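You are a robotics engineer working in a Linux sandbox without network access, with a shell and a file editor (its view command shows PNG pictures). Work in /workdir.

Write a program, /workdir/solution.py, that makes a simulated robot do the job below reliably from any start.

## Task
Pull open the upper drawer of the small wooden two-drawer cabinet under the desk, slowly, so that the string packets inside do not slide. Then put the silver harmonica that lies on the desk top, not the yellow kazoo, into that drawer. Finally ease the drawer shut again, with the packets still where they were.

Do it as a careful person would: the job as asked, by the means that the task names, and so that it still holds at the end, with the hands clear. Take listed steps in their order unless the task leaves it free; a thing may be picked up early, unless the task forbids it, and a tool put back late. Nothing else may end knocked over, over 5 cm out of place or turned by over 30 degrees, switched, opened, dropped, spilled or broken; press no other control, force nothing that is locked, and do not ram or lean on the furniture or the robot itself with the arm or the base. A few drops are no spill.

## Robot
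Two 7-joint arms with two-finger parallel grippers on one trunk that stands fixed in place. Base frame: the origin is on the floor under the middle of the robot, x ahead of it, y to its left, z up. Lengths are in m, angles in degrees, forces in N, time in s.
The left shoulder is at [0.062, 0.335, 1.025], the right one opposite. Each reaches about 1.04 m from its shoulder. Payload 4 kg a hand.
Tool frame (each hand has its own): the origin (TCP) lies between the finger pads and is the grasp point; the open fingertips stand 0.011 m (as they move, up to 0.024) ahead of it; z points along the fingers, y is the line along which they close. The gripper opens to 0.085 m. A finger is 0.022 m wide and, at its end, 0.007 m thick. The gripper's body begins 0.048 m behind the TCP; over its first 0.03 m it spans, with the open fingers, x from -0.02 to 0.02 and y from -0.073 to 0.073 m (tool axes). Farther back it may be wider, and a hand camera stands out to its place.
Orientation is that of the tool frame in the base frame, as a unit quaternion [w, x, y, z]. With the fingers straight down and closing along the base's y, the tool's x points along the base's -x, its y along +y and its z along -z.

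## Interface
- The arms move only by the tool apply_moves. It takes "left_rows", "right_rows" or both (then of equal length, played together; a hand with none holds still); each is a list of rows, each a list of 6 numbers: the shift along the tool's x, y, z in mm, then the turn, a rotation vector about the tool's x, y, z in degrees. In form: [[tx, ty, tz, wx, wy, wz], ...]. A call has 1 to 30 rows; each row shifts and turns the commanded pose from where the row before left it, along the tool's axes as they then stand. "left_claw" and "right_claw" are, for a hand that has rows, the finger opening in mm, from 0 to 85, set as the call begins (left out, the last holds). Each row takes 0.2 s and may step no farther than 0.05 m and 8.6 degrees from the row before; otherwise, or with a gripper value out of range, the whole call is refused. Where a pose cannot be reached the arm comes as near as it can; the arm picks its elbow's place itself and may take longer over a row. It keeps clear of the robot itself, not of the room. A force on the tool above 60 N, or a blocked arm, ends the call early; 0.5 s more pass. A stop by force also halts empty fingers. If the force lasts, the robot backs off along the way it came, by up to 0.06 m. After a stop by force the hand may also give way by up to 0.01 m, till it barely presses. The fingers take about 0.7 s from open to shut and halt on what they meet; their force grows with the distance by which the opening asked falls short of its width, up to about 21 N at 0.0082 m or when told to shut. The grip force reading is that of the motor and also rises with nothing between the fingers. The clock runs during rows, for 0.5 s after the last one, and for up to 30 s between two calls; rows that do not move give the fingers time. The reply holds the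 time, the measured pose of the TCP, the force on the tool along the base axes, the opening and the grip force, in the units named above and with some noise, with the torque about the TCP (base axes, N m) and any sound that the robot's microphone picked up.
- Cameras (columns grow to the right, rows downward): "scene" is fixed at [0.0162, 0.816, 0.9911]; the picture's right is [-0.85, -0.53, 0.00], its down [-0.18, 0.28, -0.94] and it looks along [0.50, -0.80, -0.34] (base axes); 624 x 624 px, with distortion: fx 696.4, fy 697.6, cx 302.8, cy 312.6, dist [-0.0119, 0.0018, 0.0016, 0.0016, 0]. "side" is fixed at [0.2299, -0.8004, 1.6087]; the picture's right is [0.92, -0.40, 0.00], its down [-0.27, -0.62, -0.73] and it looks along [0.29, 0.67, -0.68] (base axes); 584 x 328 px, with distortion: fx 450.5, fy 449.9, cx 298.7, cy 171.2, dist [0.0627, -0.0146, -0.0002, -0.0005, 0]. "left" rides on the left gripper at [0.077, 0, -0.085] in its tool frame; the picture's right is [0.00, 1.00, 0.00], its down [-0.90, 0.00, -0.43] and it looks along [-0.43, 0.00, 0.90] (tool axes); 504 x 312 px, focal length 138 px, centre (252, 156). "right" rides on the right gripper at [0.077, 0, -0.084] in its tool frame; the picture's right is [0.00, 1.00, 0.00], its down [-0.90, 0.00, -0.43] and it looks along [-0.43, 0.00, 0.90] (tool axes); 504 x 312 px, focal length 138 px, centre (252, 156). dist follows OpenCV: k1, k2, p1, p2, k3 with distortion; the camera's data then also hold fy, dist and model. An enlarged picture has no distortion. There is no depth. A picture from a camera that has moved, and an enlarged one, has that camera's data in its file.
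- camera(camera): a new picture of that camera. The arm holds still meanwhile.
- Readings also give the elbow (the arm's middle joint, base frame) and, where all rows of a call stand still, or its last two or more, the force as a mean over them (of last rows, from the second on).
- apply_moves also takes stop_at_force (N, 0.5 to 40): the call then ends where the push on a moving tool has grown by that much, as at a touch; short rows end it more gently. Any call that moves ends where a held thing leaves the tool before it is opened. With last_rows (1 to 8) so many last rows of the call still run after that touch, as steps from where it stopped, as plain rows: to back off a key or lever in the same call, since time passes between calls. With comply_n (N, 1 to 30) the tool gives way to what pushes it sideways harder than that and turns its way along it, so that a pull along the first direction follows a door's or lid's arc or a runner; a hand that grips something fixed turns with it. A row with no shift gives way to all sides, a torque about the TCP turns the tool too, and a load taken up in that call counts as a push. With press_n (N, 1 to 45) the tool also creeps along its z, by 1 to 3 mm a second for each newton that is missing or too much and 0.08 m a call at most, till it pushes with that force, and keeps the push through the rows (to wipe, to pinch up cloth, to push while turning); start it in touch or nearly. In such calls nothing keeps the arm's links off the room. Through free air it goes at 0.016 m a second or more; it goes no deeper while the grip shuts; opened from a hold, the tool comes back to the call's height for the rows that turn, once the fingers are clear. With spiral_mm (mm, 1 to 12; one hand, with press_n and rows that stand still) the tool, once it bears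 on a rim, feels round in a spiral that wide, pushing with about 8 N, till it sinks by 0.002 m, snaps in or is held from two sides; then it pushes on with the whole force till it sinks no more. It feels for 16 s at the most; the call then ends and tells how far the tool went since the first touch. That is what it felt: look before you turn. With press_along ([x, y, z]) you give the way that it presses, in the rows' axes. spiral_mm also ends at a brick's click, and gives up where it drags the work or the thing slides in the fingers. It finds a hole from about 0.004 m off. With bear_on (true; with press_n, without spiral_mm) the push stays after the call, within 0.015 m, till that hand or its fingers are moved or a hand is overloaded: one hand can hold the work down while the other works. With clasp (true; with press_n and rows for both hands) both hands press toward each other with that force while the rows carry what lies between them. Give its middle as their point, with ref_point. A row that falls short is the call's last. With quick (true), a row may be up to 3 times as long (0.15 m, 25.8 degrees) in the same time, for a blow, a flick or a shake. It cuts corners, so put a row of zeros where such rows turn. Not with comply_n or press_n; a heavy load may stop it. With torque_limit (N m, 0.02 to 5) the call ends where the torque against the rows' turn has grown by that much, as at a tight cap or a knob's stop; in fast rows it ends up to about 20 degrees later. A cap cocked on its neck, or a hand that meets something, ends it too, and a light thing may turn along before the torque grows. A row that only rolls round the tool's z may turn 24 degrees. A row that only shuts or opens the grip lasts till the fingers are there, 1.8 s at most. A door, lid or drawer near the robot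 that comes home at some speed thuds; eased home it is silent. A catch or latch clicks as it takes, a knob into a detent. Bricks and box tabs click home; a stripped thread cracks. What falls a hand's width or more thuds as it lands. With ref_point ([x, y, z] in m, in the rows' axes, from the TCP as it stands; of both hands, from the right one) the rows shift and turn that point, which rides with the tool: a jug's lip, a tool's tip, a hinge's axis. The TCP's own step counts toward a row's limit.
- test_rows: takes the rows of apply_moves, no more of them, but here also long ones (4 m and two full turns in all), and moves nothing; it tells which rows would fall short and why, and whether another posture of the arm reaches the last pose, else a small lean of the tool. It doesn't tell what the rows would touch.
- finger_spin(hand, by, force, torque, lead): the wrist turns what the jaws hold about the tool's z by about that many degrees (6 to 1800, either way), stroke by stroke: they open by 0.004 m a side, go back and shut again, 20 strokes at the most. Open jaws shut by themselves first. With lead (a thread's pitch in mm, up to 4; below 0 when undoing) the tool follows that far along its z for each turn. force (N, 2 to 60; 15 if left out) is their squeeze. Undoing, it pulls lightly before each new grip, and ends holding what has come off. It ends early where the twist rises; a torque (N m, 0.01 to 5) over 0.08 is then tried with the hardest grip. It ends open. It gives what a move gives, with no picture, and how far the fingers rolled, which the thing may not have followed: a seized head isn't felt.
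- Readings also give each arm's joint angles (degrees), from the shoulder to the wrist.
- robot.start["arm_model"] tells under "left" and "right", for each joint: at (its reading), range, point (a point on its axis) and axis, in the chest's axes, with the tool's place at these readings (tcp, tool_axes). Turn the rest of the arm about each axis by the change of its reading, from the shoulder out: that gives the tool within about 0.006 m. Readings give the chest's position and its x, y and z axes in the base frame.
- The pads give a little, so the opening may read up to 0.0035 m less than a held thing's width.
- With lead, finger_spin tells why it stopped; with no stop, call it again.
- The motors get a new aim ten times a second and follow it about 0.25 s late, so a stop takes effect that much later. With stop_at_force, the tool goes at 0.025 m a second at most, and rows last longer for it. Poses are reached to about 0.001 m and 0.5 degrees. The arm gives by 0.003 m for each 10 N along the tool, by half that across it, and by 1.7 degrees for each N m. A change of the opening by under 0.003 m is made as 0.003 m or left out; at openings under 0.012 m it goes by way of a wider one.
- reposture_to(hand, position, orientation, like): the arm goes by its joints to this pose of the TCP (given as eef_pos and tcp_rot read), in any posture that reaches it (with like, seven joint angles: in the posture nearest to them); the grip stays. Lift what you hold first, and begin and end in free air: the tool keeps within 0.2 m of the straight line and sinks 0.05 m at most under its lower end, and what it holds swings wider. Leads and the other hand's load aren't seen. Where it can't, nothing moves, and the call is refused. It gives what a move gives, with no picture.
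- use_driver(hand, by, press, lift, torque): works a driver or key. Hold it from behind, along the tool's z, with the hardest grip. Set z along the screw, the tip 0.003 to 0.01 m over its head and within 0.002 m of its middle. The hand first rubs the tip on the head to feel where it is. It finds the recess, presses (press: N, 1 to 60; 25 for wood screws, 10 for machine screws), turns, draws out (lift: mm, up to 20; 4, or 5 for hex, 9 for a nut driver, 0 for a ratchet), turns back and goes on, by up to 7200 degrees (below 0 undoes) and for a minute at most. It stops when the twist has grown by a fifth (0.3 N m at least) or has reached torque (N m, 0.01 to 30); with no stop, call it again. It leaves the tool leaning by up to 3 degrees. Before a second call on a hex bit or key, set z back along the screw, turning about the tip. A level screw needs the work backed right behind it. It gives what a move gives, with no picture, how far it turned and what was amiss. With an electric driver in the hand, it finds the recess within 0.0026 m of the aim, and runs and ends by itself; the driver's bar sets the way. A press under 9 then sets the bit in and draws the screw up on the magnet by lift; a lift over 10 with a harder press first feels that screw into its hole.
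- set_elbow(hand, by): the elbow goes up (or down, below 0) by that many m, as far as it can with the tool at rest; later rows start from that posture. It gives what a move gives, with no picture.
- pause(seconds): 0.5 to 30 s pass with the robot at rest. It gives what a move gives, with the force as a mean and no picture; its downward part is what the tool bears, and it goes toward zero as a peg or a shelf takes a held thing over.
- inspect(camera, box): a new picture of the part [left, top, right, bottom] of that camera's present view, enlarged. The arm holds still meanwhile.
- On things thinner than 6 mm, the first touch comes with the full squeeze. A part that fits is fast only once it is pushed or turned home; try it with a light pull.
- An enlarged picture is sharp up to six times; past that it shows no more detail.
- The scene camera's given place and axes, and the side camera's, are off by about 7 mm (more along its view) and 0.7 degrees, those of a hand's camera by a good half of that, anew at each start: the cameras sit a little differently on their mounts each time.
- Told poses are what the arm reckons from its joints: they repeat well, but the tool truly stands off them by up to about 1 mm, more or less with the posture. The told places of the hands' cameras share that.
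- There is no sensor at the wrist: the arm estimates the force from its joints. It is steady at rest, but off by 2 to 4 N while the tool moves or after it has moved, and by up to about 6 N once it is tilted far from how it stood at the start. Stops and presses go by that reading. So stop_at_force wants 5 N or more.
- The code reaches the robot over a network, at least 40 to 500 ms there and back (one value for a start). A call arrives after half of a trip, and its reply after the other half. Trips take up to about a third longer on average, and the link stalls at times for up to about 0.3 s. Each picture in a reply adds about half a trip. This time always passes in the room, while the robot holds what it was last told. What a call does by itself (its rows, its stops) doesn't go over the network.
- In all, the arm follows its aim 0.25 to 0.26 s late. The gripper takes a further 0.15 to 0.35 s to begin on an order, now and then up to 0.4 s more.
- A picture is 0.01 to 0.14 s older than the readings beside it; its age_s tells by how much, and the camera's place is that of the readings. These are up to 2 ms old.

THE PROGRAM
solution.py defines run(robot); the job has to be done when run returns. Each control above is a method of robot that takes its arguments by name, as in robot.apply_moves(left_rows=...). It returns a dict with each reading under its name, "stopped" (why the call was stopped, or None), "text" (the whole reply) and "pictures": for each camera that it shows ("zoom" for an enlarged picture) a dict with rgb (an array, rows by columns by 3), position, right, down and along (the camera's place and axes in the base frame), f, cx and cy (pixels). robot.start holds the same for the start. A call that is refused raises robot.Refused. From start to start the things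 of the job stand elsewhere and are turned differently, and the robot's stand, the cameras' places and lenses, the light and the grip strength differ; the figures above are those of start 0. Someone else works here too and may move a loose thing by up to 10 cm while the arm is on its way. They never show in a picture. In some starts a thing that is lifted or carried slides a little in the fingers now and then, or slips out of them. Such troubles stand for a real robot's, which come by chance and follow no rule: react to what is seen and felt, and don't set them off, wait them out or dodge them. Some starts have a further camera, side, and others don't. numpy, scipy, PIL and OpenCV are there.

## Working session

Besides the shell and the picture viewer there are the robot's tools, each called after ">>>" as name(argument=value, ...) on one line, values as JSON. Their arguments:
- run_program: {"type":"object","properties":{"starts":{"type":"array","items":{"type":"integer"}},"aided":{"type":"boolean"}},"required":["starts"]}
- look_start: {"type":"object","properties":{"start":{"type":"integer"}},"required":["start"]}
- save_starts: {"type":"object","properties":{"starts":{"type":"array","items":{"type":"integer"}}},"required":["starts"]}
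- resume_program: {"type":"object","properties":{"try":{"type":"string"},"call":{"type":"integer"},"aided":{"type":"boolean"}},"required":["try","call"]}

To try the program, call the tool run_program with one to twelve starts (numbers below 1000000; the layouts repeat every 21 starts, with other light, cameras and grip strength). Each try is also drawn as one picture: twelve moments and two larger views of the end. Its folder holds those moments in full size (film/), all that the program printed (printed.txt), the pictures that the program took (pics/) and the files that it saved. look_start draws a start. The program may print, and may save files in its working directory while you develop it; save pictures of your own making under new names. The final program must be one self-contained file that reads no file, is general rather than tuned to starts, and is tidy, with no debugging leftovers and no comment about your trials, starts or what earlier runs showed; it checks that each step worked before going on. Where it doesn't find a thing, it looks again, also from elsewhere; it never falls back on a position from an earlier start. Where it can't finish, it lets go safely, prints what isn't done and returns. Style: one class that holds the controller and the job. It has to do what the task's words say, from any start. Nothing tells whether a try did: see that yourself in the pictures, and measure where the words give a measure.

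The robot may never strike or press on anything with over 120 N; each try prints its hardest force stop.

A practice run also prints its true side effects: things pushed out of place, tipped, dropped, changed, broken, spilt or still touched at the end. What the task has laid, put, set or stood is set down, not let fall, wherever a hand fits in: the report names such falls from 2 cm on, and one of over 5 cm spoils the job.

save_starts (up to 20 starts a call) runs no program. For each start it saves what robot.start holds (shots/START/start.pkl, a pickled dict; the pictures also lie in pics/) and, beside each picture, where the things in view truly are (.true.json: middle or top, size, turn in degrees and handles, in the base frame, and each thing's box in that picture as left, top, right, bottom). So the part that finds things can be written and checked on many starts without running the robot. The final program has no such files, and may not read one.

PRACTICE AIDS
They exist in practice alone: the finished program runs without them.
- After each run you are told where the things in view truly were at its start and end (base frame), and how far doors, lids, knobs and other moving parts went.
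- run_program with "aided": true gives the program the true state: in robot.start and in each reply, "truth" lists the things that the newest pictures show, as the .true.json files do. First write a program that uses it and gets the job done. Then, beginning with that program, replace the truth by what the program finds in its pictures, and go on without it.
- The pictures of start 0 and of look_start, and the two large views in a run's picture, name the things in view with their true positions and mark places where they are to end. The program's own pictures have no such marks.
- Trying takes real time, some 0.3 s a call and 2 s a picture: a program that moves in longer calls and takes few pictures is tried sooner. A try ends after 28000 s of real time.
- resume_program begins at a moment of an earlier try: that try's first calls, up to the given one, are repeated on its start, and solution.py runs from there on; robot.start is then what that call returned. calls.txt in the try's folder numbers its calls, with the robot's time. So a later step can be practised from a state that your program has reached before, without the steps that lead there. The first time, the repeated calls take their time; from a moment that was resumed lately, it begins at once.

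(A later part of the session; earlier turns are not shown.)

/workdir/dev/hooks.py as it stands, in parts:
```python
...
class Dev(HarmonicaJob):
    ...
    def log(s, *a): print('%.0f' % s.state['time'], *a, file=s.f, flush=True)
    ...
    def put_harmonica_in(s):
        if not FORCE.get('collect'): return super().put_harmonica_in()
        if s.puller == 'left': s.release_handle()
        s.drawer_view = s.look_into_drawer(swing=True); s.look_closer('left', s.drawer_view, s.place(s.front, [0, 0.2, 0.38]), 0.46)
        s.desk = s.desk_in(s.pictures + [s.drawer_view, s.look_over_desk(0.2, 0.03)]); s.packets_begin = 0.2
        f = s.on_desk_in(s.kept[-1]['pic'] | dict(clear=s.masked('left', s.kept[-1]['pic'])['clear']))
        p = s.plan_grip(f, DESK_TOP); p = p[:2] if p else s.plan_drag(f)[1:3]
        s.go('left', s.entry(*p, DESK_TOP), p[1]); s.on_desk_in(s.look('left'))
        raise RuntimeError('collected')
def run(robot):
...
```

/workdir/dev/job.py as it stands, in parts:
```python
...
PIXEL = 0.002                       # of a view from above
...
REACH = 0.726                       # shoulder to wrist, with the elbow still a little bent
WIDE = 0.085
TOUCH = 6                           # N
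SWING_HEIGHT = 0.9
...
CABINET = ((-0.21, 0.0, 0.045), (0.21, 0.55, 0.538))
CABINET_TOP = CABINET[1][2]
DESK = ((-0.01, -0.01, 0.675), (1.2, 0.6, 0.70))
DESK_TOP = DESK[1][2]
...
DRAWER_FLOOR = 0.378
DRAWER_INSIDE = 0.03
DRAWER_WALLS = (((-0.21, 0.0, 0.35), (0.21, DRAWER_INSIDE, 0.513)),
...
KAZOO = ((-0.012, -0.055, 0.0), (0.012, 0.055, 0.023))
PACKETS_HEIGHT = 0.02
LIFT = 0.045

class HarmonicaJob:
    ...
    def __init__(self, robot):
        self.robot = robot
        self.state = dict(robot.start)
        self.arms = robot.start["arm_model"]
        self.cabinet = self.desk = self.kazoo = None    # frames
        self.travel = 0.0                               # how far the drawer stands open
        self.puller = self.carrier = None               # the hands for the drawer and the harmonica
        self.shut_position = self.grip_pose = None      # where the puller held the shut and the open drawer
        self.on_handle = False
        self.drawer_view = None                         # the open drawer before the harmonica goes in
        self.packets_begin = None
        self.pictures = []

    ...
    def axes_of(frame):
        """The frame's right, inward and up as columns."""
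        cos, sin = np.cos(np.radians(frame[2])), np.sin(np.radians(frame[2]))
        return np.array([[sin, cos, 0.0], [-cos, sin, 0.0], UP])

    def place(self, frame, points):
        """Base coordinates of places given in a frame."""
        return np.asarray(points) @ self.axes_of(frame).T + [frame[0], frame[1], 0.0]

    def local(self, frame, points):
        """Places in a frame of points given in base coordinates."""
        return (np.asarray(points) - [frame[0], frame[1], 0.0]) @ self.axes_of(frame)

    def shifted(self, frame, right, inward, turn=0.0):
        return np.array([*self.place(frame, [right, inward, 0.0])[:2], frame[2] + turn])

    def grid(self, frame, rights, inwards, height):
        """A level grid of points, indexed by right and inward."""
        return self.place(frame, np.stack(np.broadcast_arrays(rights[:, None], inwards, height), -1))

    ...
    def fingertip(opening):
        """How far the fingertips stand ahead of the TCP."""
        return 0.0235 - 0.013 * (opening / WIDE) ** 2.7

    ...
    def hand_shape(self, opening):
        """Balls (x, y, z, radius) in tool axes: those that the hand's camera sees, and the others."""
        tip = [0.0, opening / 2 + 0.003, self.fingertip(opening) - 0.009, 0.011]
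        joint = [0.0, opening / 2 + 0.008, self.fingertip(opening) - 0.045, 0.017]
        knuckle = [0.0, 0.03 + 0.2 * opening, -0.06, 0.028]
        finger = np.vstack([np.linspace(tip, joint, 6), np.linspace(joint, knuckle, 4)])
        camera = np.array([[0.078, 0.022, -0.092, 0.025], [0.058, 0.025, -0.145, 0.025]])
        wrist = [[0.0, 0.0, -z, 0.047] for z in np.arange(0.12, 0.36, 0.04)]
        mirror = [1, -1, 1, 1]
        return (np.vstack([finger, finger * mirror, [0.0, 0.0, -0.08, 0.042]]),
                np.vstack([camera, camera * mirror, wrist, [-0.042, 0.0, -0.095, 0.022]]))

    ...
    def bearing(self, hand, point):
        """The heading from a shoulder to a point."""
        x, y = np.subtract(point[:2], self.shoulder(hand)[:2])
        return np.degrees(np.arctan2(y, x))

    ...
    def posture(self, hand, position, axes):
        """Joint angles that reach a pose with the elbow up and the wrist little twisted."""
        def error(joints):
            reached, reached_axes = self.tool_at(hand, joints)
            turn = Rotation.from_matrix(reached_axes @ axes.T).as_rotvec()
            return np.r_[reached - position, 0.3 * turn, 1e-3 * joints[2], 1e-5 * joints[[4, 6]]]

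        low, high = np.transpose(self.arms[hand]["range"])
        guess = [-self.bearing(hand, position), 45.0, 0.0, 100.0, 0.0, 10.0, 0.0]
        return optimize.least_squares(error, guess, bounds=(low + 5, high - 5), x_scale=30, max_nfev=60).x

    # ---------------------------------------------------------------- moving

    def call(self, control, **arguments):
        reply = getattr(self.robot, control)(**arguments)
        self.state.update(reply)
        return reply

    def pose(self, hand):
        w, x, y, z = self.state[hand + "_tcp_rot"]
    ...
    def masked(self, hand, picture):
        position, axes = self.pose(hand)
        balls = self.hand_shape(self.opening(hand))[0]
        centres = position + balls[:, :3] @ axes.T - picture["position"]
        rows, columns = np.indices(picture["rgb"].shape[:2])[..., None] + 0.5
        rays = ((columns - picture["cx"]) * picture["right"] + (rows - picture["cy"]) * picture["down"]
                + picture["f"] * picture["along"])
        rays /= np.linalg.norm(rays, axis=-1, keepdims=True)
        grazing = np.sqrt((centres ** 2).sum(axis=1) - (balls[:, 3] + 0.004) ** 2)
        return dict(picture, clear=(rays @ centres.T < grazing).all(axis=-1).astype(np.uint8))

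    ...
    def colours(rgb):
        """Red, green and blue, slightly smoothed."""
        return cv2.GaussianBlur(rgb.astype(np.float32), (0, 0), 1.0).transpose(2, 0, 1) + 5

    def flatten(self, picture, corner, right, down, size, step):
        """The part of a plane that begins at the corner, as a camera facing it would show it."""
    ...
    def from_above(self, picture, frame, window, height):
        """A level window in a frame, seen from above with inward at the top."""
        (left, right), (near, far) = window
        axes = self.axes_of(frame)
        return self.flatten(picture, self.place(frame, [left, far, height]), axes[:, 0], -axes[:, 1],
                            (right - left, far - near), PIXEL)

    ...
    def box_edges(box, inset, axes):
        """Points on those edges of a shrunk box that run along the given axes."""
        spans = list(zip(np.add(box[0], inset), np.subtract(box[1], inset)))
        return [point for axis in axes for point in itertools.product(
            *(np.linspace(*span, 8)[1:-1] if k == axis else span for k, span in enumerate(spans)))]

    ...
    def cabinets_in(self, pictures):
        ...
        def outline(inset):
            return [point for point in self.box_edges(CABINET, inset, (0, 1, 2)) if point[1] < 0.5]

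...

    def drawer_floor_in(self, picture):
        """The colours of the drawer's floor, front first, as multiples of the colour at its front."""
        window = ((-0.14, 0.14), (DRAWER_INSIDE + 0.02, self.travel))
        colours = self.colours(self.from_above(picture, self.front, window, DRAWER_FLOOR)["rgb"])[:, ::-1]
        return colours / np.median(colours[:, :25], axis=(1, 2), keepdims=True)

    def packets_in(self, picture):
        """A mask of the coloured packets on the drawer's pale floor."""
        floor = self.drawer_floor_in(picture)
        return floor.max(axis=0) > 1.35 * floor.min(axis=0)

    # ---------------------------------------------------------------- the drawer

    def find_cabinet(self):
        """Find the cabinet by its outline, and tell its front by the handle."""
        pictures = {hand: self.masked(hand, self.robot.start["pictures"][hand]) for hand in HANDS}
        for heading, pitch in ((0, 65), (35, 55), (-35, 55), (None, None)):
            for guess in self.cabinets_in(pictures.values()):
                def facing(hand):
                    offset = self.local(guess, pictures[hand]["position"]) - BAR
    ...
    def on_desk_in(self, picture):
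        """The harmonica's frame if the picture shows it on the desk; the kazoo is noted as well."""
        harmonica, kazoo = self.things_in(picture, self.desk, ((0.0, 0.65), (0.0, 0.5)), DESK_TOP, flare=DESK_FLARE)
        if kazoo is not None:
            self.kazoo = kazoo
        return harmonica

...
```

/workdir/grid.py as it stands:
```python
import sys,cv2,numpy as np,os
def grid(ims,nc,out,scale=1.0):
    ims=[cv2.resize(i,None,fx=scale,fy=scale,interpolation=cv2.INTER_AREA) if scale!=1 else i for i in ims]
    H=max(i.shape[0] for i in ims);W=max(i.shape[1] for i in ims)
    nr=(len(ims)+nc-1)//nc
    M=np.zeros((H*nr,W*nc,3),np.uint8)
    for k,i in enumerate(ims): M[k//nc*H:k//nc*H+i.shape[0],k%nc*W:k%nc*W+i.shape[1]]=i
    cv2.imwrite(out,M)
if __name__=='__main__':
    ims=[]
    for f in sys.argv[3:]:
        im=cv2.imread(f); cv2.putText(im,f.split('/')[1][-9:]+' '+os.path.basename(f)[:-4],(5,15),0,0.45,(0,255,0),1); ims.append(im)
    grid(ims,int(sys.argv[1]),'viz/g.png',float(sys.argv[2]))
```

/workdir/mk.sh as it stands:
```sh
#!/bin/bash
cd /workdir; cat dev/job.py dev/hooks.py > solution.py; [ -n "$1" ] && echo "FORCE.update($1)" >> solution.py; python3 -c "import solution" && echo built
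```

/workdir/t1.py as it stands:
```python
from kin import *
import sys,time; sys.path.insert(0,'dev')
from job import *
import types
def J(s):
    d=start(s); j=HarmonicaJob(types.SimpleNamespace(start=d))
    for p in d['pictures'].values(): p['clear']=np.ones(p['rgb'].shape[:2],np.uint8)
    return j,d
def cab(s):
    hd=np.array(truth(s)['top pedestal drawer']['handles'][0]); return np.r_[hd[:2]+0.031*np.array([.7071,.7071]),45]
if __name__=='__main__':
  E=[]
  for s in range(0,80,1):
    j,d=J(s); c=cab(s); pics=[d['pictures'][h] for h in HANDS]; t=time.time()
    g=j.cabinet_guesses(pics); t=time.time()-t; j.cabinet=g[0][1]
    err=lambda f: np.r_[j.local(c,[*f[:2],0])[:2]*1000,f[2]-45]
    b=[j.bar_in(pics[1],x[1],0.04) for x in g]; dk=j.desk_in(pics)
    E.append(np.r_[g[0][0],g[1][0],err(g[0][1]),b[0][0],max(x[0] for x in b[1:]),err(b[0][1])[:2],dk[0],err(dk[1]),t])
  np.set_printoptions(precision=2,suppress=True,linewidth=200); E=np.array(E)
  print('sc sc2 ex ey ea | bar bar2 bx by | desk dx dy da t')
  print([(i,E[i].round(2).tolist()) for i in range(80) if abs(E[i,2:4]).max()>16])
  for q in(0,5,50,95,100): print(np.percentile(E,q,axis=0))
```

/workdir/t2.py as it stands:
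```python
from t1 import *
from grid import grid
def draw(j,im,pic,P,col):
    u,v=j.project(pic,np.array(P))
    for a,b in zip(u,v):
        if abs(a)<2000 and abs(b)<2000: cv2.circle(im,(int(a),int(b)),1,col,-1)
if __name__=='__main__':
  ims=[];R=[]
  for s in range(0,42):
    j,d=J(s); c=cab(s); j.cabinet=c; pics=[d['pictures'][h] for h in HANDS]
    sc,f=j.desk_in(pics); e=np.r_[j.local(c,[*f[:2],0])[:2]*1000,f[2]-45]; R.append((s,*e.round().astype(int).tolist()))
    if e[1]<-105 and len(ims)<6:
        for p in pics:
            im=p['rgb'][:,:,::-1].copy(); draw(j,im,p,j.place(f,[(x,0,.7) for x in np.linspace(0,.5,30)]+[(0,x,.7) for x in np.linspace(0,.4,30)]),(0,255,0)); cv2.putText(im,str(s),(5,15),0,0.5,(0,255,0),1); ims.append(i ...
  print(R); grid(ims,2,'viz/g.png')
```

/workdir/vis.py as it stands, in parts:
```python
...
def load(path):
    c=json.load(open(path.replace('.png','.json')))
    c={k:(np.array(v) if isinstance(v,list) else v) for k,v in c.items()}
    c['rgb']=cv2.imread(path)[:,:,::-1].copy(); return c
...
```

```bash
cd /workdir && sed -i "s/        raise RuntimeError('collected')/        s.park('left')/" dev/hooks.py && ./mk.sh "collect=1" && grep -h "err\|STOP\|miss [1-9][0-9]" runs/011_*/log.txt | grep -v "take_handle.*STOP" | cut -c1-150 | awk '{$1="";print}' | sort | cut -c1-130
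```

```text
built
 R slide_drawer at -15 -396 469 miss 14 F -5 8 -1 w10 q 46 115 7 115 -3 -105 -100
 see cabinets_in pic -1 [0.71, 0.63, 0.42, 0.38] err [ 1. -2.] 0.5
 see cabinets_in pic -1 [0.74, 0.71, 0.4, 0.28] err [-238. -251.] -88.7
 see cabinets_in pic -1 [0.77, 0.63, 0.34, 0.32] err [ 2. -3.] 0.8
 see cabinets_in pic -1 [0.81, 0.7, 0.34, 0.32] err [ 3. -3.] 0.9
 see cabinets_in pic -1 [0.84, 0.76, 0.39, 0.3] err [7. 2.] 2.3
 see cabinets_in pic -1 [0.85, 0.79, 0.3, 0.28] err [-9. -3.] -0.0
 see cabinets_in pic -1 [0.87, 0.73, 0.36, 0.32] err [ 3. -5.] 0.4
 see cabinets_in pic -1 [0.87, 0.74, 0.37, 0.33] err [-3. -1.] 0.6
 see cabinets_in pic -1 [0.88, 0.7, 0.38, 0.35] err [-0. 4.] 0.3
 see cabinets_in pic -1 [0.9, 0.76, 0.46, 0.32] err [-5. -4.] 1.1
 see front_in pic 0 [0.66] err [-3. -1.] 1.1
 see front_in pic 0 [0.66] err [6. 0.] 2.3
 see front_in pic 0 [0.69] err [-2. 1.] 0.6
 see front_in pic 0 [0.69] err [-4. 3.] -0.0
 see front_in pic 0 [0.71] err [ 4. -2.] 0.9
 see front_in pic 0 [0.78] err [5. 4.] 0.8
 see front_in pic 0 [0.79] err [10. -5.] 1.4
 see front_in pic 0 [0.7] err [ 6. -5.] 0.4
 see front_in pic 0 [0.83] err [3. 2.] 0.5
 see front_in pic 0 [0.85] err [2. 7.] 0.3
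 see front_in pic 1 [0.78] [-3. 11.] err [7. 6.] 1.4
 see front_in pic 1 [0.78] [-4. -9.] err [-2. -2.] 0.3
 see front_in pic 1 [0.82] [-1. 9.] err [3. 7.] 0.9
 see front_in pic 1 [0.83] [-10. 1.] err [-4. 1.] 2.3
 see front_in pic 1 [0.83] [-3. -2.] err [-1. -0.] 0.5
 see front_in pic 1 [0.84] [ 5. -3.] err [ 3. -2.] 0.6
 see front_in pic 1 [0.85] [ 5. -2.] err [0. 1.] -0.0
 see front_in pic 1 [0.85] [-5. 1.] err [-0. 5.] 0.8
 see front_in pic 1 [0.87] [7. 0.] err [ 4. -1.] 1.1
 see front_in pic 1 [0.8] [-1. 8.] err [4. 3.] 0.4
 see lying_in pic 4 [0.42, 0.42, 0.24] [130. 54.] err [-2. -2.] 4 true [131. 57. 709.] 28 tilt 0
 see lying_in pic 4 [0.5, 0.5, 0.31] [307. 80.] err [-5. 5.] 2 true [314. 80. 709.] -160 tilt 0
 see lying_in pic 4 [0.51, 0.24, 0.22] [255. 106.] err [-13. 6.] -2 true [268. 110. 709.] 115 tilt 0
 see lying_in pic 4 [0.52, 0.28, 0.22] [177. -41.] err [-4. 5.] 2 true [183. -43. 709.] 178 tilt 0
 see lying_in pic 4 [0.57, 0.57, 0.21] [163. -31.] err [-4. -1.] 1 true [165. -28. 709.] 44 tilt 0
 see lying_in pic 4 [0.57, 0.57, 0.25] [213. 19.] err [-5. -2.] 2 true [215. 24. 709.] 49 tilt 0
 see lying_in pic 4 [0.58, 0.24, 0.24] [218. 47.] err [ 1. -0.] -1 true [217. 46. 709.] -31 tilt 0
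 see lying_in pic 4 [0.58, 0.58, 0.36] [282. 67.] err [-1. -1.] -1 true [282. 68. 709.] -98 tilt 0
 see lying_in pic 4 [0.62, 0.3, 0.3] [369. -65.] err [-4. 4.] 1 true [375. -65. 709.] -33 tilt 0
 see lying_in pic 4 [0.76, 0.28, 0.24] [100. -58.] err [6. 1.] -1 true [ 97. -63. 709.] 153 tilt 0
 see lying_in pic 5 [0.45, 0.44, 0.26] [131. 55.] err [-1. -2.] 7 true [131. 57. 709.] 28 tilt 0
 see lying_in pic 5 [0.5, 0.25, 0.23] [260. 112.] err [-5. 7.] -3 true [268. 110. 709.] 115 tilt 0
 see lying_in pic 5 [0.5, 0.35, 0.21] [280. 68.] err [-2. 1.] -0 true [282. 68. 709.] -98 tilt 0
 see lying_in pic 5 [0.55, 0.52, 0.3] [169. -33.] err [-1. -7.] -0 true [165. -28. 709.] 44 tilt 0
 see lying_in pic 5 [0.6, 0.6, 0.2] [216. 18.] err [-4. -5.] 1 true [215. 24. 709.] 49 tilt 0
 see lying_in pic 5 [0.62, 0.28, 0.23] [371. -65.] err [-3. 3.] -1 true [375. -65. 709.] -33 tilt 0
 see lying_in pic 5 [0.64, 0.29, 0.25] [180. -47.] err [-5. -1.] -2 true [183. -43. 709.] 178 tilt 0
 see lying_in pic 5 [0.71, 0.27, 0.27] [ 99. -59.] err [4. 1.] -2 true [ 97. -63. 709.] 153 tilt 0
 see lying_in pic 5 [0.8, 0.4, 0.4] [309. 74.] err [-7. -0.] 0 true [314. 80. 709.] -160 tilt 0
 see lying_in pic 5 [0.82, 0.34, 0.28] [216. 47.] err [1. 1.] 1 true [217. 46. 709.] -31 tilt 0
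```

>>> run_program(starts=[53,12,13,14,15,16,17,39,20], aided=true)

```text
start 53: the program ran to its end; ended at 105 s after 32 calls; force stops 0; side effects: none; picture: runs/012_start53/film.png
truly, at the start (base frame, m): top pedestal drawer middle [0.893, 0.286, 0.411], slid to 0.0 (shut 0.0, open 0.38); harmonica middle [0.832, 0.072, 0.709], turned 55.0 degrees
truly, at the end (base frame, m): top pedestal drawer middle [0.893, 0.286, 0.411], slid to -0.0 (shut 0.0, open 0.38); harmonica middle [0.832, 0.072, 0.709], turned 55.0 degrees; string packet middle [0.87, 0.376, 0.393], turned -45.0 degrees; string packet middle [0.962, 0.284, 0.393], turned -43.0 degrees; string packet middle [0.962, 0.468, 0.393], turned -47.0 degrees; string packet middle [1.054, 0.376, 0.393], turned -47.0 degrees; drawer lock thumb turn middle [0.89, 0.03, 0.495], turned to -0.0 degrees (shut 0.0, open 90.0)
truly, parts that move: top pedestal drawer slides from 0 (shut) to 380 (open) mm: 0 at the start, 0 to 359.6 on the way, -0 at the end; drawer lock thumb turn turns from 0 (shut) to 90 (open) degrees: -0 at the start, -0 to -0 on the way, -0 at the end; bottom pedestal drawer slides from 0 (shut) to 380 (open) mm: 0 at the start, 0 to 0 on the way, 0 at the end
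Done: the harmonica lies in the drawer and the drawer is shut.
t=105 []

start 12: the program ran to its end; ended at 97 s after 32 calls; force stops 0; side effects: none; picture: runs/012_start12/film.png
truly, at the start (base frame, m): top pedestal drawer middle [0.893, 0.286, 0.411], slid to 0.0 (shut 0.0, open 0.38); harmonica middle [0.87, 0.112, 0.709], turned 145.0 degrees
truly, at the end (base frame, m): top pedestal drawer middle [0.893, 0.286, 0.411], slid to 0.0001 (shut 0.0, open 0.38); harmonica middle [0.87, 0.112, 0.709], turned 145.0 degrees; string packet middle [0.851, 0.356, 0.393], turned -45.0 degrees; string packet middle [0.943, 0.264, 0.393], turned -43.0 degrees; string packet middle [0.943, 0.448, 0.393], turned -47.0 degrees; string packet middle [1.035, 0.356, 0.393], turned -47.0 degrees; drawer lock thumb turn middle [0.89, 0.03, 0.495], turned to -0.0 degrees (shut 0.0, open 90.0)
truly, parts that move: top pedestal drawer slides from 0 (shut) to 380 (open) mm: 0 at the start, 0 to 361.3 on the way, 0.1 at the end; drawer lock thumb turn turns from 0 (shut) to 90 (open) degrees: -0 at the start, -0 to -0 on the way, -0 at the end; bottom pedestal drawer slides from 0 (shut) to 380 (open) mm: 0 at the start, 0 to 0 on the way, 0 at the end
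Done: the harmonica lies in the drawer and the drawer is shut.
t=96 []

start 13: the program ran to its end; ended at 105 s after 32 calls; force stops 0; side effects: none; picture: runs/012_start13/film.png
truly, at the start (base frame, m): top pedestal drawer middle [0.892, 0.357, 0.411], slid to 0.0 (shut 0.0, open 0.38); harmonica middle [0.815, 0.172, 0.709], turned 26.0 degrees
truly, at the end (base frame, m): top pedestal drawer middle [0.892, 0.357, 0.411], slid to 0.0001 (shut 0.0, open 0.38); harmonica middle [0.815, 0.172, 0.709], turned 26.0 degrees; string packet middle [0.909, 0.485, 0.393], turned -45.0 degrees; string packet middle [1.001, 0.393, 0.393], turned -43.0 degrees; string packet middle [1.001, 0.577, 0.393], turned -47.0 degrees; string packet middle [1.093, 0.485, 0.393], turned -47.0 degrees; drawer lock thumb turn middle [0.889, 0.101, 0.495], turned to -0.0 degrees (shut 0.0, open 90.0)
truly, parts that move: top pedestal drawer slides from 0 (shut) to 380 (open) mm: 0 at the start, 0 to 361.3 on the way, 0.1 at the end; drawer lock thumb turn turns from 0 (shut) to 90 (open) degrees: -0 at the start, -0 to -0 on the way, -0 at the end; bottom pedestal drawer slides from 0 (shut) to 380 (open) mm: 0 at the start, 0 to 0 on the way, 0 at the end
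Done: the harmonica lies in the drawer and the drawer is shut.
t=105 []

start 14: the program ran to its end; ended at 101 s after 32 calls; force stops 0; side effects: none; picture: runs/012_start14/film.png
truly, at the start (base frame, m): top pedestal drawer middle [0.892, 0.357, 0.411], slid to 0.0 (shut 0.0, open 0.38); harmonica middle [0.856, 0.089, 0.709], turned -33.0 degrees
truly, at the end (base frame, m): top pedestal drawer middle [0.892, 0.357, 0.411], slid to -0.0 (shut 0.0, open 0.38); harmonica middle [0.856, 0.089, 0.709], turned -33.0 degrees; string packet middle [0.85, 0.427, 0.393], turned -45.0 degrees; string packet middle [0.942, 0.335, 0.393], turned -43.0 degrees; string packet middle [0.942, 0.519, 0.393], turned -47.0 degrees; string packet middle [1.034, 0.427, 0.393], turned -47.0 degrees; drawer lock thumb turn middle [0.89, 0.101, 0.495], turned to -0.0 degrees (shut 0.0, open 90.0)
truly, parts that move: top pedestal drawer slides from 0 (shut) to 380 (open) mm: 0 at the start, 0 to 359.9 on the way, -0 at the end; drawer lock thumb turn turns from 0 (shut) to 90 (open) degrees: -0 at the start, -0 to -0 on the way, -0 at the end; bottom pedestal drawer slides from 0 (shut) to 380 (open) mm: 0 at the start, 0 to 0 on the way, 0 at the end
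Done: the harmonica lies in the drawer and the drawer is shut.
t=101 []

start 15: the program ran to its end; ended at 108 s after 32 calls; force stops 0; side effects: none; picture: runs/012_start15/film.png
truly, at the start (base frame, m): top pedestal drawer middle [0.822, 0.286, 0.411], slid to 0.0 (shut 0.0, open 0.38); harmonica middle [0.966, 0.109, 0.709], turned 41.0 degrees
truly, at the end (base frame, m): top pedestal drawer middle [0.822, 0.286, 0.411], slid to 0.0001 (shut 0.0, open 0.38); harmonica middle [0.966, 0.109, 0.709], turned 41.0 degrees; string packet middle [0.804, 0.38, 0.393], turned -45.0 degrees; string packet middle [0.896, 0.288, 0.393], turned -43.0 degrees; string packet middle [0.896, 0.472, 0.393], turned -47.0 degrees; string packet middle [0.988, 0.38, 0.393], turned -47.0 degrees; drawer lock thumb turn middle [0.819, 0.03, 0.495], turned to -0.0 degrees (shut 0.0, open 90.0); kazoo middle [0.986, -0.081, 0.711], turned -45.0 degrees
truly, parts that move: top pedestal drawer slides from 0 (shut) to 380 (open) mm: 0 at the start, 0 to 359.9 on the way, 0.1 at the end; drawer lock thumb turn turns from 0 (shut) to 90 (open) degrees: -0 at the start, -0 to -0 on the way, -0 at the end; bottom pedestal drawer slides from 0 (shut) to 380 (open) mm: 0 at the start, 0 to 0 on the way, 0 at the end
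Done: the harmonica lies in the drawer and the drawer is shut.
t=108 []

start 16: the program ran to its end; ended at 118 s after 32 calls; force stops 0; side effects: none; picture: runs/012_start16/film.png
truly, at the start (base frame, m): top pedestal drawer middle [0.893, 0.357, 0.411], slid to 0.0 (shut 0.0, open 0.38); harmonica middle [0.868, 0.142, 0.709], turned -73.0 degrees
truly, at the end (base frame, m): top pedestal drawer middle [0.893, 0.357, 0.411], slid to -0.0 (shut 0.0, open 0.38); harmonica middle [0.868, 0.142, 0.709], turned -73.0 degrees; string packet middle [0.821, 0.325, 0.393], turned -45.0 degrees; string packet middle [0.913, 0.233, 0.393], turned -43.0 degrees; string packet middle [0.913, 0.416, 0.393], turned -47.0 degrees; string packet middle [1.005, 0.325, 0.393], turned -47.0 degrees; drawer lock thumb turn middle [0.89, 0.1, 0.495], turned to -0.0 degrees (shut 0.0, open 90.0); string packet middle [0.821, 0.325, 0.387], turned -48.0 degrees; string packet middle [0.913, 0.233, 0.387], turned -44.0 degrees; string packet middle [0.913, 0.233, 0.381], turned -49.0 degrees
truly, parts that move: top pedestal drawer slides from 0 (shut) to 380 (open) mm: 0 at the start, 0 to 359.8 on the way, -0 at the end; drawer lock thumb turn turns from 0 (shut) to 90 (open) degrees: -0 at the start, -0 to -0 on the way, -0 at the end; bottom pedestal drawer slides from 0 (shut) to 380 (open) mm: 0 at the start, 0 to 0 on the way, 0 at the end
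Done: the harmonica lies in the drawer and the drawer is shut.
t=117 []

start 17: the program ran to its end; ended at 107 s after 32 calls; force stops 0; side effects: none; picture: runs/012_start17/film.png
truly, at the start (base frame, m): top pedestal drawer middle [0.857, 0.322, 0.411], slid to 0.0 (shut 0.0, open 0.38); harmonica middle [0.805, 0.115, 0.709], turned -108.0 degrees
truly, at the end (base frame, m): top pedestal drawer middle [0.857, 0.322, 0.411], slid to 0.0001 (shut 0.0, open 0.38); harmonica middle [0.805, 0.115, 0.709], turned -108.0 degrees; string packet middle [0.859, 0.435, 0.393], turned -45.0 degrees; string packet middle [0.951, 0.343, 0.393], turned -43.0 degrees; string packet middle [0.951, 0.527, 0.393], turned -47.0 degrees; string packet middle [1.043, 0.435, 0.393], turned -47.0 degrees; drawer lock thumb turn middle [0.854, 0.065, 0.495], turned to -0.0 degrees (shut 0.0, open 90.0); kazoo middle [1.022, -0.046, 0.711], turned -45.0 degrees
truly, parts that move: top pedestal drawer slides from 0 (shut) to 380 (open) mm: 0 at the start, 0 to 360.9 on the way, 0.1 at the end; drawer lock thumb turn turns from 0 (shut) to 90 (open) degrees: -0 at the start, -0 to -0 on the way, -0 at the end; bottom pedestal drawer slides from 0 (shut) to 380 (open) mm: 0 at the start, 0 to 0 on the way, 0 at the end
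Done: the harmonica lies in the drawer and the drawer is shut.
t=106 []

start 39: the program ran to its end; ended at 111 s after 32 calls; force stops 0; side effects: none; picture: runs/012_start39/film.png
truly, at the start (base frame, m): top pedestal drawer middle [0.786, 0.322, 0.411], slid to 0.0 (shut 0.0, open 0.38); harmonica middle [0.835, 0.28, 0.709], turned -131.0 degrees
truly, at the end (base frame, m): top pedestal drawer middle [0.786, 0.322, 0.411], slid to 0.0001 (shut 0.0, open 0.38); harmonica middle [0.835, 0.28, 0.709], turned -131.0 degrees; string packet middle [0.737, 0.384, 0.393], turned -45.0 degrees; string packet middle [0.829, 0.292, 0.393], turned -43.0 degrees; string packet middle [0.829, 0.476, 0.393], turned -47.0 degrees; string packet middle [0.921, 0.384, 0.393], turned -47.0 degrees; drawer lock thumb turn middle [0.783, 0.065, 0.495], turned to -0.0 degrees (shut 0.0, open 90.0); string packet middle [0.829, 0.292, 0.387], turned -44.0 degrees
truly, parts that move: top pedestal drawer slides from 0 (shut) to 380 (open) mm: 0 at the start, 0 to 360.4 on the way, 0.1 at the end; drawer lock thumb turn turns from 0 (shut) to 90 (open) degrees: -0 at the start, -0 to -0 on the way, -0 at the end; bottom pedestal drawer slides from 0 (shut) to 380 (open) mm: 0 at the start, 0 to 0 on the way, 0 at the end
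Done: the harmonica lies in the drawer and the drawer is shut.
t=110 []

start 20: the program ran to its end; ended at 99 s after 32 calls; force stops 0; side effects: none; picture: runs/012_start20/film.png
truly, at the start (base frame, m): top pedestal drawer middle [0.857, 0.322, 0.411], slid to 0.0 (shut 0.0, open 0.38); harmonica middle [0.819, -0.001, 0.709], turned -19.0 degrees
truly, at the end (base frame, m): top pedestal drawer middle [0.857, 0.322, 0.411], slid to -0.0 (shut 0.0, open 0.38); harmonica middle [0.819, -0.001, 0.709], turned -19.0 degrees; string packet middle [0.809, 0.386, 0.393], turned -45.0 degrees; string packet middle [0.901, 0.294, 0.393], turned -43.0 degrees; string packet middle [0.901, 0.478, 0.393], turned -47.0 degrees; string packet middle [0.993, 0.386, 0.393], turned -47.0 degrees; drawer lock thumb turn middle [0.854, 0.065, 0.495], turned to -0.0 degrees (shut 0.0, open 90.0)
truly, parts that move: top pedestal drawer slides from 0 (shut) to 380 (open) mm: 0 at the start, 0 to 360.9 on the way, -0 at the end; drawer lock thumb turn turns from 0 (shut) to 90 (open) degrees: -0 at the start, -0 to -0 on the way, -0 at the end; bottom pedestal drawer slides from 0 (shut) to 380 (open) mm: 0 at the start, 0 to 0 on the way, 0 at the end
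Done: the harmonica lies in the drawer and the drawer is shut.
t=99 []
```

```bash
cd /workdir && cat > t6.py <<'E'
from t2 import *
def runs(pat): 
    for f in sorted(glob.glob(f'runs/{pat}/kept.pkl'),key=lambda f:int(f.split('start')[1].split('/')[0])%21):
        s=int(f.split('start')[1].split('/')[0]); K=pickle.load(open(f,'rb')); j,d=J(s%21)
        yield s,j,K
def prep(j,k,hand='left'):
    j.state.update(k['state']); j.cabinet=k['cabinet']; j.travel=k['travel']; j.desk=k['desk']; return j.masked(k['cam'] or hand,k['pic'])
if __name__=='__main__':
  ims=[]
  for s,j,K in runs('01[12]_*'):
    p=prep(j,K[3]); c=cab(s%21); tr=[t for t in K[2]['truth'] if 'drawer' in t['name'] and 'top' in t['name']][0]
    fr=j.shifted(c,0,-tr['now']) if 'now' in tr else j.front
    P=np.array([j.local(fr,t['centre']) for t in K[2]['truth'] if 'packet' in t['name']])
    print(s%21,s,'x %.3f..%.3f y from %.3f'%(P[:,0].min()-.055,P[:,0].max()+.055,P[:,1].min()-.055),end=' | ')
    fl=j.from_above(p,j.front,((-.22,.22),(-.02,.42)),0.39); im=fl['rgb'][:,:,::-1].copy(); cv2.putText(im,str(s),(5,15),0,0.5,(0,255,0),1); ims.append(im)
  grid(ims,7,'viz/g.png')
E
python3 t6.py; echo; grep -h "STOP\|miss [1-9][0-9]" runs/012_*/log.txt | grep -v "take_handle.*STOP\|slide_drawer  at .* -3[0-9] " | cut -c1-150; grep "cabinets_in" runs/012_*/log.txt | cut -c 10-
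```

```text
0 42 x -0.133..0.107 y from 0.198 | 2 44 x -0.134..0.106 y from 0.197 | 3 3 x -0.134..0.106 y from 0.167 | 4 4 x -0.133..0.107 y from 0.207 | 5 5 x -0.133..0.106 y from 0.120 | 6 27 x -0.073..0.167 y from 0.056 | 7 7 x -0.134..0.106 y from 0.027 | 8 71 x -0.134..0.106 y from 0.169 | 9 30 x -0.134..0.106 y from 0.113 | 10 10 x -0.135..0.105 y from 0.235 | 11 53 x -0.134..0.106 y from 0.177 | 12 12 x -0.133..0.107 y from 0.150 | 13 13 x -0.133..0.107 y from 0.232 | 14 14 x -0.133..0.107 y from 0.149 | 15 15 x -0.134..0.106 y from 0.183 | 16 16 x -0.083..0.157 y from 0.057 | 17 17 x -0.134..0.106 y from 0.211 | 18 39 x -0.134..0.106 y from 0.139 | 20 20 x -0.134..0.106 y from 0.141 | 
56 R slide_drawer  at -18 -395 470 miss 19 F -4 9 -1 w10 q 15 112 1 114 20 -98 -72 
101 R release_handle  at -6 -66 495 miss 10 F 2 -1 0 w30 q 32 99 6 58 -155 35 72 
start12/log.txt:0  see cabinets_in pic -1 [0.71, 0.59, 0.38, 0.34]  err [-0. -6.] 0.8
start13/log.txt:0  see cabinets_in pic -1 [0.72, 0.61, 0.37, 0.36]  err [-6. -5.] 0.6
start14/log.txt:0  see cabinets_in pic -1 [0.84, 0.69, 0.45, 0.32]  err [-8. -5.] 0.2
start15/log.txt:0  see cabinets_in pic -1 [0.65, 0.6, 0.31, 0.3]  err [ 13. -13.] 3.0
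start16/log.txt:0  see cabinets_in pic -1 [0.73, 0.64, 0.37, 0.32]  err [ -7. -11.] -0.1
start17/log.txt:0  see cabinets_in pic -1 [0.73, 0.7, 0.39, 0.34]  err [ 7. -7.] 0.8
start20/log.txt:0  see cabinets_in pic -1 [0.95, 0.81, 0.54, 0.35]  err [-3.  3.] 0.5
start39/log.txt:0  see cabinets_in pic -1 [0.9, 0.76, 0.33, 0.31]  err [ 2. -7.] 1.3
start53/log.txt:0  see cabinets_in pic -1 [0.78, 0.56, 0.44, 0.32]  err [-6. -2.] -0.8
```

View /workdir/viz/g.png

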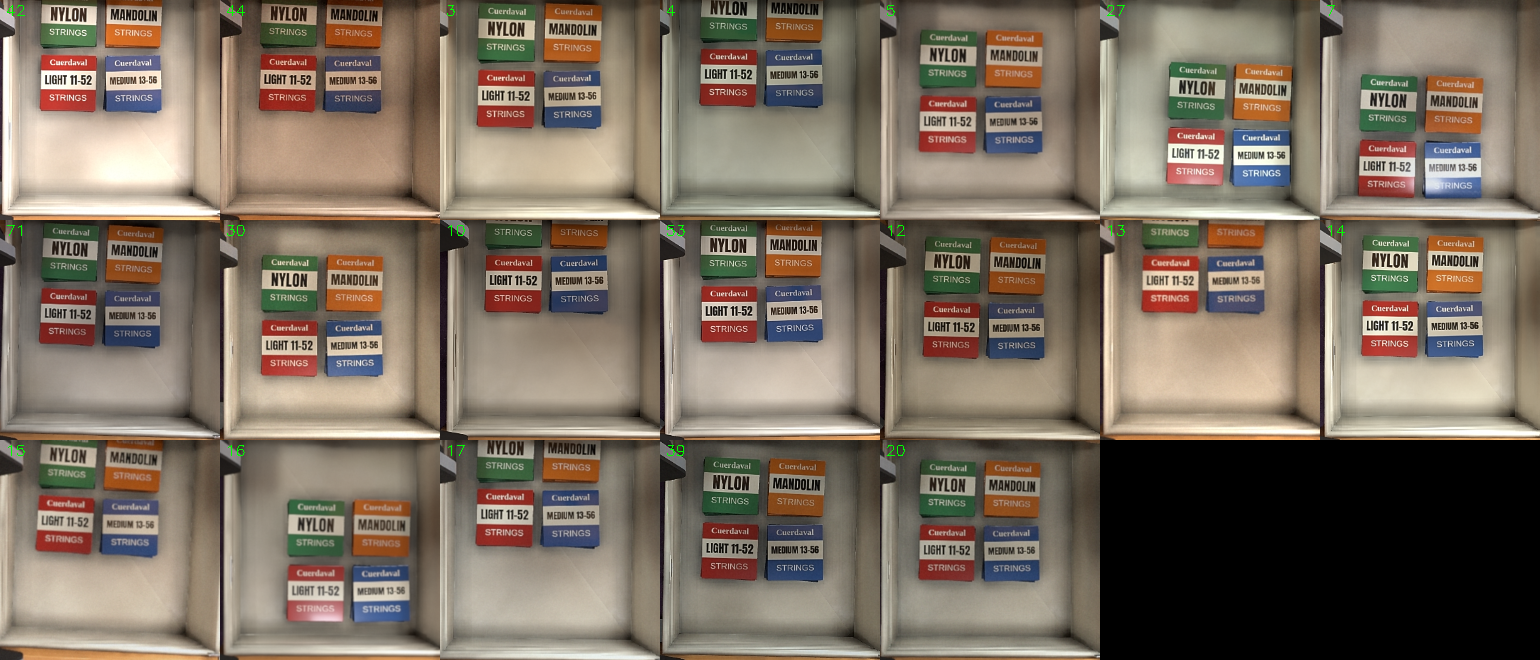

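```bash
cd /workdir && cat > t7.py <<'E'
from t6 import *
acc={z:[] for z in(0.378,0.48)}
for s,j,K in runs('01[12]_*'):
    if s not in(3,4,10,53,13,17,71,39,20,12,30): continue
    for k in(3,):
        p=prep(j,K[k]); c=cab(s%21); tr=[t for t in K[2]['truth'] if 'drawer' in t['name'] and 'top' in t['name']][0]; fr=j.shifted(c,0,-tr['now'])
        for z in acc:
            q=prep(j,K[2]) if z>0.4 else p
            ax=j.axes_of(fr); acc[z].append(j.flatten(q,j.place(fr,[-.23,.42,z]),ax[:,0],-ax[:,1],(.46,.48),0.00075)['rgb'].astype(float))
print([t for t in K[2]['truth'] if 'pedestal' in t['name']])
ims=[]
for z in acc:
    im=np.uint8(np.clip(np.mean(acc[z],0)*1.15,0,255))[:,:,::-1].copy()
    for x in np.arange(-.22,.221,.02):
        u=int((x+.23)/.00075); cv2.line(im,(u,300),(u,312),(0,255,0)); cv2.putText(im,'%d'%round(x*100),(u-10,297),0,0.33,(0,0,255))
    for y in np.arange(-.04,.41,.02):
        v=int((.42-y)/.00075); cv2.line(im,(420,v),(432,v),(0,255,0)); cv2.putText(im,'%d'%round(y*100),(434,v+3),0,0.35,(0,0,255))
    ims.append(im)
grid(ims,2,'viz/g.png')
E
python3 t7.py; cut -c1-140 runs/012_start53/log.txt | grep " R "
```

```text
[{'name': 'top pedestal drawer', 'centre': [0.602, 0.067, 0.411], 'handles': [[0.45, -0.086, 0.465]], 'moves': 'slides', 'axis': [-0.71, -0.71, 0.0], 'now': 0.3604, 'shut_open': [0.0, 0.38]}, {'name': 'pedestal top', 'top': [0.628, 0.093, 0.378], 'size': [0.34, 0.38], 'yaw': -45.0}]
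23 R take_handle  at -1 -201 600 miss 1 F 3 -1 1 w85 q 30 81 8 100 -160 58 81 
23 R take_handle swung at -1 -201 600 miss 1 F 3 -1 1 w85 q 30 81 8 100 -160 58 81 
26 R take_handle  at -1 -92 508 miss 1 F 2 -2 0 w30 q 32 96 7 67 -159 40 75 
28 R take_handle  at 6 -72 488 miss 0 F 2 -2 1 w30 q 31 99 6 58 -156 35 72 
31 R take_handle  at 6 -43 468 miss 1 F 2 -2 0 w30 q 31 104 5 46 -152 28 68 
34 R take_handle  at 6 -31 469 miss 11 F 1 -1 0 w30 q 31 106 4 42 -150 25 66 STOP the force on the tool changed by as much as was as
35 R take_handle  at 6 -33 470 miss 1 F 2 -1 0 w30 q 31 105 5 43 -152 26 67 
38 R take_handle fingers at 6 -34 469 miss 0 F 2 0 1 w10 q 31 106 5 43 -152 27 67 
54 R slide_drawer  at 5 -395 469 miss 5 F 12 -4 -1 w10 q 22 107 13 106 -157 90 91 
89 R slide_drawer  at 0 -56 469 miss 0 F 3 -9 1 w10 q 31 104 6 49 -154 32 70 
95 R slide_drawer  at 0 -36 469 miss 4 F -1 -15 5 w10 q 31 106 5 42 -150 27 67 
98 R release_handle fingers at 0 -36 468 miss 0 F 2 -2 0 w30 q 31 106 5 43 -150 27 67 
101 R release_handle  at -6 -66 495 miss 10 F 2 -1 0 w30 q 32 99 6 58 -155 35 72 
105 R release_handle  at 0 -201 600 miss 1 F 3 -2 -1 w30 q 30 82 9 99 -158 59 80 
```

View /workdir/viz/g.png

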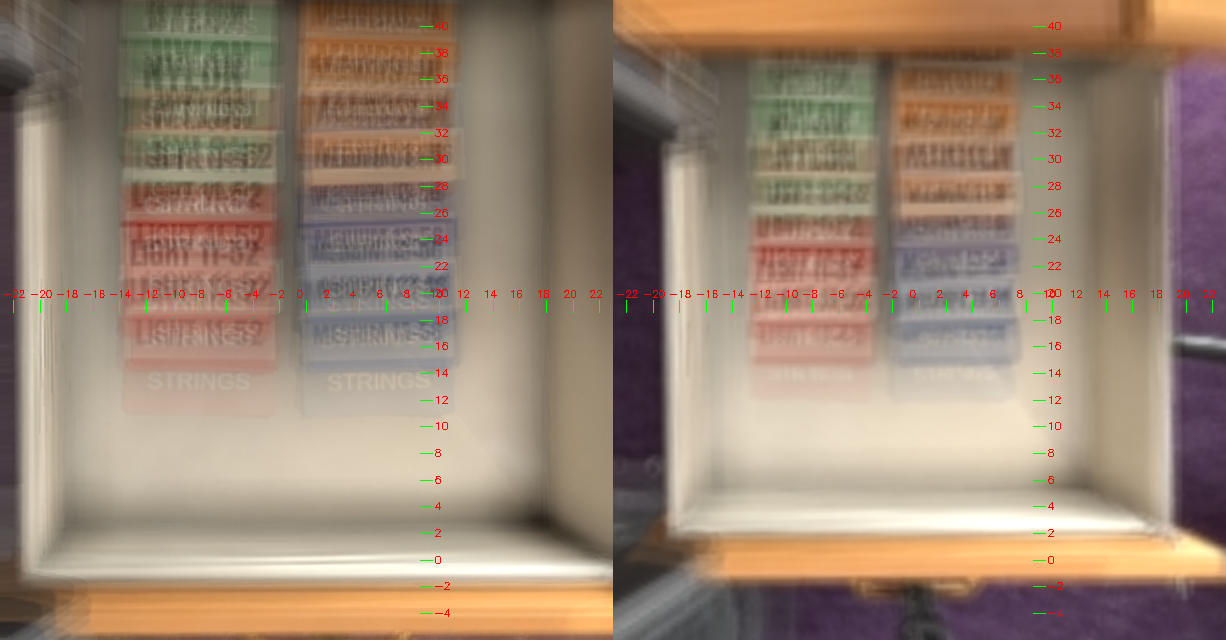

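```bash
cd /workdir && python3 - <<'E'
s=open('dev/job.py').read()
def sub(a,b,new):
    global s
    i=s.index(a); k=s.index(b,i); s=s[:i]+new+s[k:]
def rep(a,b):
    global s
    assert a in s,a; s=s.replace(a,b)
sub('DRAWER_INSIDE = 0.03','PULL =','''DRAWER_INSIDE = ((-0.18, 0.18), (0.027, 0.5))
DRAWER_WALLS = (((-0.21, 0.0, 0.0), (0.21, 0.018, 0.513)), ((-0.19, 0.0, 0.0), (0.19, 0.027, 0.48)),
                ((-0.19, 0.0, 0.0), (-0.18, 0.5, 0.48)), ((0.18, 0.0, 0.0), (0.19, 0.5, 0.48)))
''')
rep("PACKETS_HEIGHT = 0.02\n","PACKETS_TOP = DRAWER_FLOOR + 0.018\n")
rep("DESK = ((-0.01, -0.01, 0.675), (1.2, 0.6, 0.70))","DESK = ((-0.005, -0.015, 0.0), (1.2, 0.6, 0.70))")
rep("WIDE = 0.085\n","WIDE, AJAR = 0.085, 0.036           # finger openings\n")
rep("        self.packets_begin = None\n","        self.packets = []                               # boxes\n        self.rests = {}                                 # places for the harmonica, by the hand's pitch\n")
sub('        tip = [0.0, opening / 2 + 0.003','        camera = np.array','''        half, tip = opening / 2, self.fingertip(opening)
        chain = np.array([[0.006, half + 0.003, tip - 0.005, 0.005], [0.004, half + 0.007, tip - 0.035, 0.009],
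                          [0.005, half + 0.023, tip - 0.05, 0.009], [0.005, 0.0555 + 0.14 * half, -0.063 - 0.58 * half, 0.009]])
        finger = np.vstack([np.linspace(a, b, 3, endpoint=False) for a, b in zip(chain, chain[1:])] + [chain[-1]])
        finger = np.vstack([finger, finger * [-1, 1, 1, 1], [0.0, 0.01 + half / 2, -0.056, 0.02]])
''')
rep("(balls[:, 3] + 0.004) ** 2","(balls[:, 3] + 0.007) ** 2")
rep("np.linspace(*span, 8)[1:-1]","np.linspace(*span, 15)[1::2]")
rep("if point[1] < 0.5]","if point[1] < CABINET[1][1] - 0.02]")
sub('''        guess = [-self.bearing(hand, position), 45.0''','''    # ---------------------------------------------------------------- moving''','''        guesses = ([-self.bearing(hand, position), 45.0, 0.0, 100.0, 0.0, bend, 0.0] for bend in (-45.0, 45.0))
        fits = (optimize.least_squares(error, guess, bounds=(low + 5, high - 5), x_scale=30, max_nfev=60)
                for guess in guesses)
        return min(fits, key=lambda fit: fit.cost).x

''')
sub('    def drawer_floor_in','    # ---------------------------------------------------------------- the drawer','''    def drawer_window(self):
        """The part of the drawer's inside that stands out of the cabinet."""
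        return np.array([DRAWER_INSIDE[0], (DRAWER_INSIDE[1][0], self.travel + 0.02)])

    def packets_in(self, picture):
        """Boxes around the coloured packets on the drawer's pale floor."""
        window = self.drawer_window()
        tint = np.log(self.colours(self.from_above(picture, self.front, window, PACKETS_TOP)["rgb"]))
        tint -= tint.mean(axis=0)
        coloured = np.uint8(np.ptp(tint - np.median(tint, axis=(1, 2), keepdims=True), axis=0) > 0.3)
        coloured = cv2.morphologyEx(coloured, cv2.MORPH_OPEN, np.ones((5, 5)))
        groups, _ = ndimage.label(cv2.dilate(coloured, np.ones((31, 31))))
        boxes = []
        for rows, columns in ndimage.find_objects(groups * coloured):
            right = window[0, 0] + PIXEL * np.array([columns.start, columns.stop])
            inward = window[1, 1] - PIXEL * np.array([rows.stop, rows.start])
            if min(np.ptp(right), np.ptp(inward)) > 0.03:
                boxes.append((self.front, (right[0], inward[0], 0.0), (right[1], inward[1], PACKETS_TOP)))
        return boxes

''')
open('dev/job.py','w').write(s)
E
cat > t8.py <<'E'
from t6 import *
for s,j,K in runs('01[12]_*'):
    c=cab(s%21); tr=[t for t in K[2]['truth'] if 'drawer' in t['name'] and 'top' in t['name']][0]; fr=j.shifted(c,0,-tr['now'])
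    p=prep(j,K[3]); j.cabinet=c; j.travel=tr['now']
    P=np.array([j.local(fr,t['centre']) for t in K[2]['truth'] if 'packet' in t['name']]); T=np.r_[P[:,0].min()-.055,P[:,1].min()-.055,P[:,0].max()+.055,min(P[:,1].min()+.185,j.travel+.02)]
    B=j.packets_in(p); out='%2d '%s+' '.join(str(np.rint((np.r_[b[1][:2],b[2][:2]]-T)*1000).astype(int)) for b in B)
    sc=[]; m=j.match
    def mm(v,*a,**k):
        r=m(v,*a,**k); sc.append(r); return r
    j.match=mm
    for k in(4,5):
        p=prep(j,K[k]); j.desk=K[5]['desk']; j.on_desk_in(p); r=sc[-1]; out+='  kz %.2f %s'%(r[0][0],np.rint((j.local(c,r[0][1]*[1,1,0])[:2]-[.376,.041])*1000).astype(int))+' %.0f'%((r[0][1][2]-45+90)%180-90)
    print(out,' desk',np.rint(j.local(c,j.desk*[1,1,0])[:2]*1000))
E
python3 t8.py; python3 t1.py | cut -c1-400
```

```text
42 [-9 -2 -7 -8]  kz 0.20 [-287 -115] 80  kz 0.21 [-11 -63] -0  desk [ 36. -90.]
44 [-2 -4  0 -8]  kz 0.28 [10  0] -2  kz 0.42 [-3 -4] -4  desk [ 36. -91.]
 3 [ -6  -3   0 -38]  kz 0.28 [-11  -2] 2  kz 0.33 [19  4] 3  desk [ 40. -93.]
 4 [-7 -2 -3  0]  kz 0.39 [-16  -3] 1  kz 0.07 [12  1] -10  desk [ 42. -93.]
 5 [-5 -5  2  1]  kz 0.37 [-7 -6] 1  kz 0.27 [-4 -1] 3  desk [ 34. -87.]
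27 [-1 -6  5 -2]  kz 0.34 [ 2 -5] 17  kz 0.37 [ 1 -5] 11  desk [ 38. -95.]
 7 [0 0 4 2]  kz 0.23 [19  4] -2  kz 0.22 [-4  5] -6  desk [ 37. -92.]
71 [ -6  -1  -6 -40]  kz 0.34 [-11  -2] 17  kz 0.26 [-24  13] 5  desk [ 41. -94.]
30 [-2 -5  0 -3]  kz 0.30 [-2 -6] 15  kz 0.29 [ 7 -2] -1  desk [ 31. -89.]
10 [ 3 -2  7  0]  kz 0.35 [-3  2] 2  kz 0.18 [-283  -49] -72  desk [ 37. -87.]
53 [ -2  -2   0 -28]  kz 0.31 [-331  -59] -1  kz 0.36 [-283 -113] 75  desk [ 31. -86.]
12 [ 3 -7  5  0]  kz 0.34 [ 3 -5] 15  kz 0.20 [-286  -37] -85  desk [ 35. -93.]
13 [-3  1 -1  0]  kz 0.28 [13  7] -3  kz 0.24 [-330    2] -1  desk [ 33. -90.]
14 [-3 -3 -1  0]  kz 0.52 [-286 -120] 86  kz 0.30 [-228 -120] 79  desk [ 33. -89.]
15 [  0   7   0 -14]  kz 0.25 [10 10] -3  kz 0.24 [6 2] -1  desk [ 41. -95.]
16 [-3  0  5  4]  kz 0.32 [9 3] -2  kz 0.36 [11  4] -7  desk [ 34. -97.]
17 [-4 -4  2  0]  kz 0.32 [ 6 -2] 14  kz 0.28 [ 8 -3] 19  desk [ 36. -93.]
39 [0 0 4 0]  kz 0.29 [-15   1] 1  kz 0.21 [-9 40] -10  desk [ 38. -90.]
20 [-6 -3 -6  0]  kz 0.32 [-2 -3] -2  kz 0.10 [-116  -98] -24  desk [ 35. -92.]Traceback (most recent call last):
  File "/workdir/t1.py", line 15, in <module>
    g=j.cabinet_guesses(pics); t=time.time()-t; j.cabinet=g[0][1]
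      ^^^^^^^^^^^^^^^^^
AttributeError: 'HarmonicaJob' object has no attribute 'cabinet_guesses'
```

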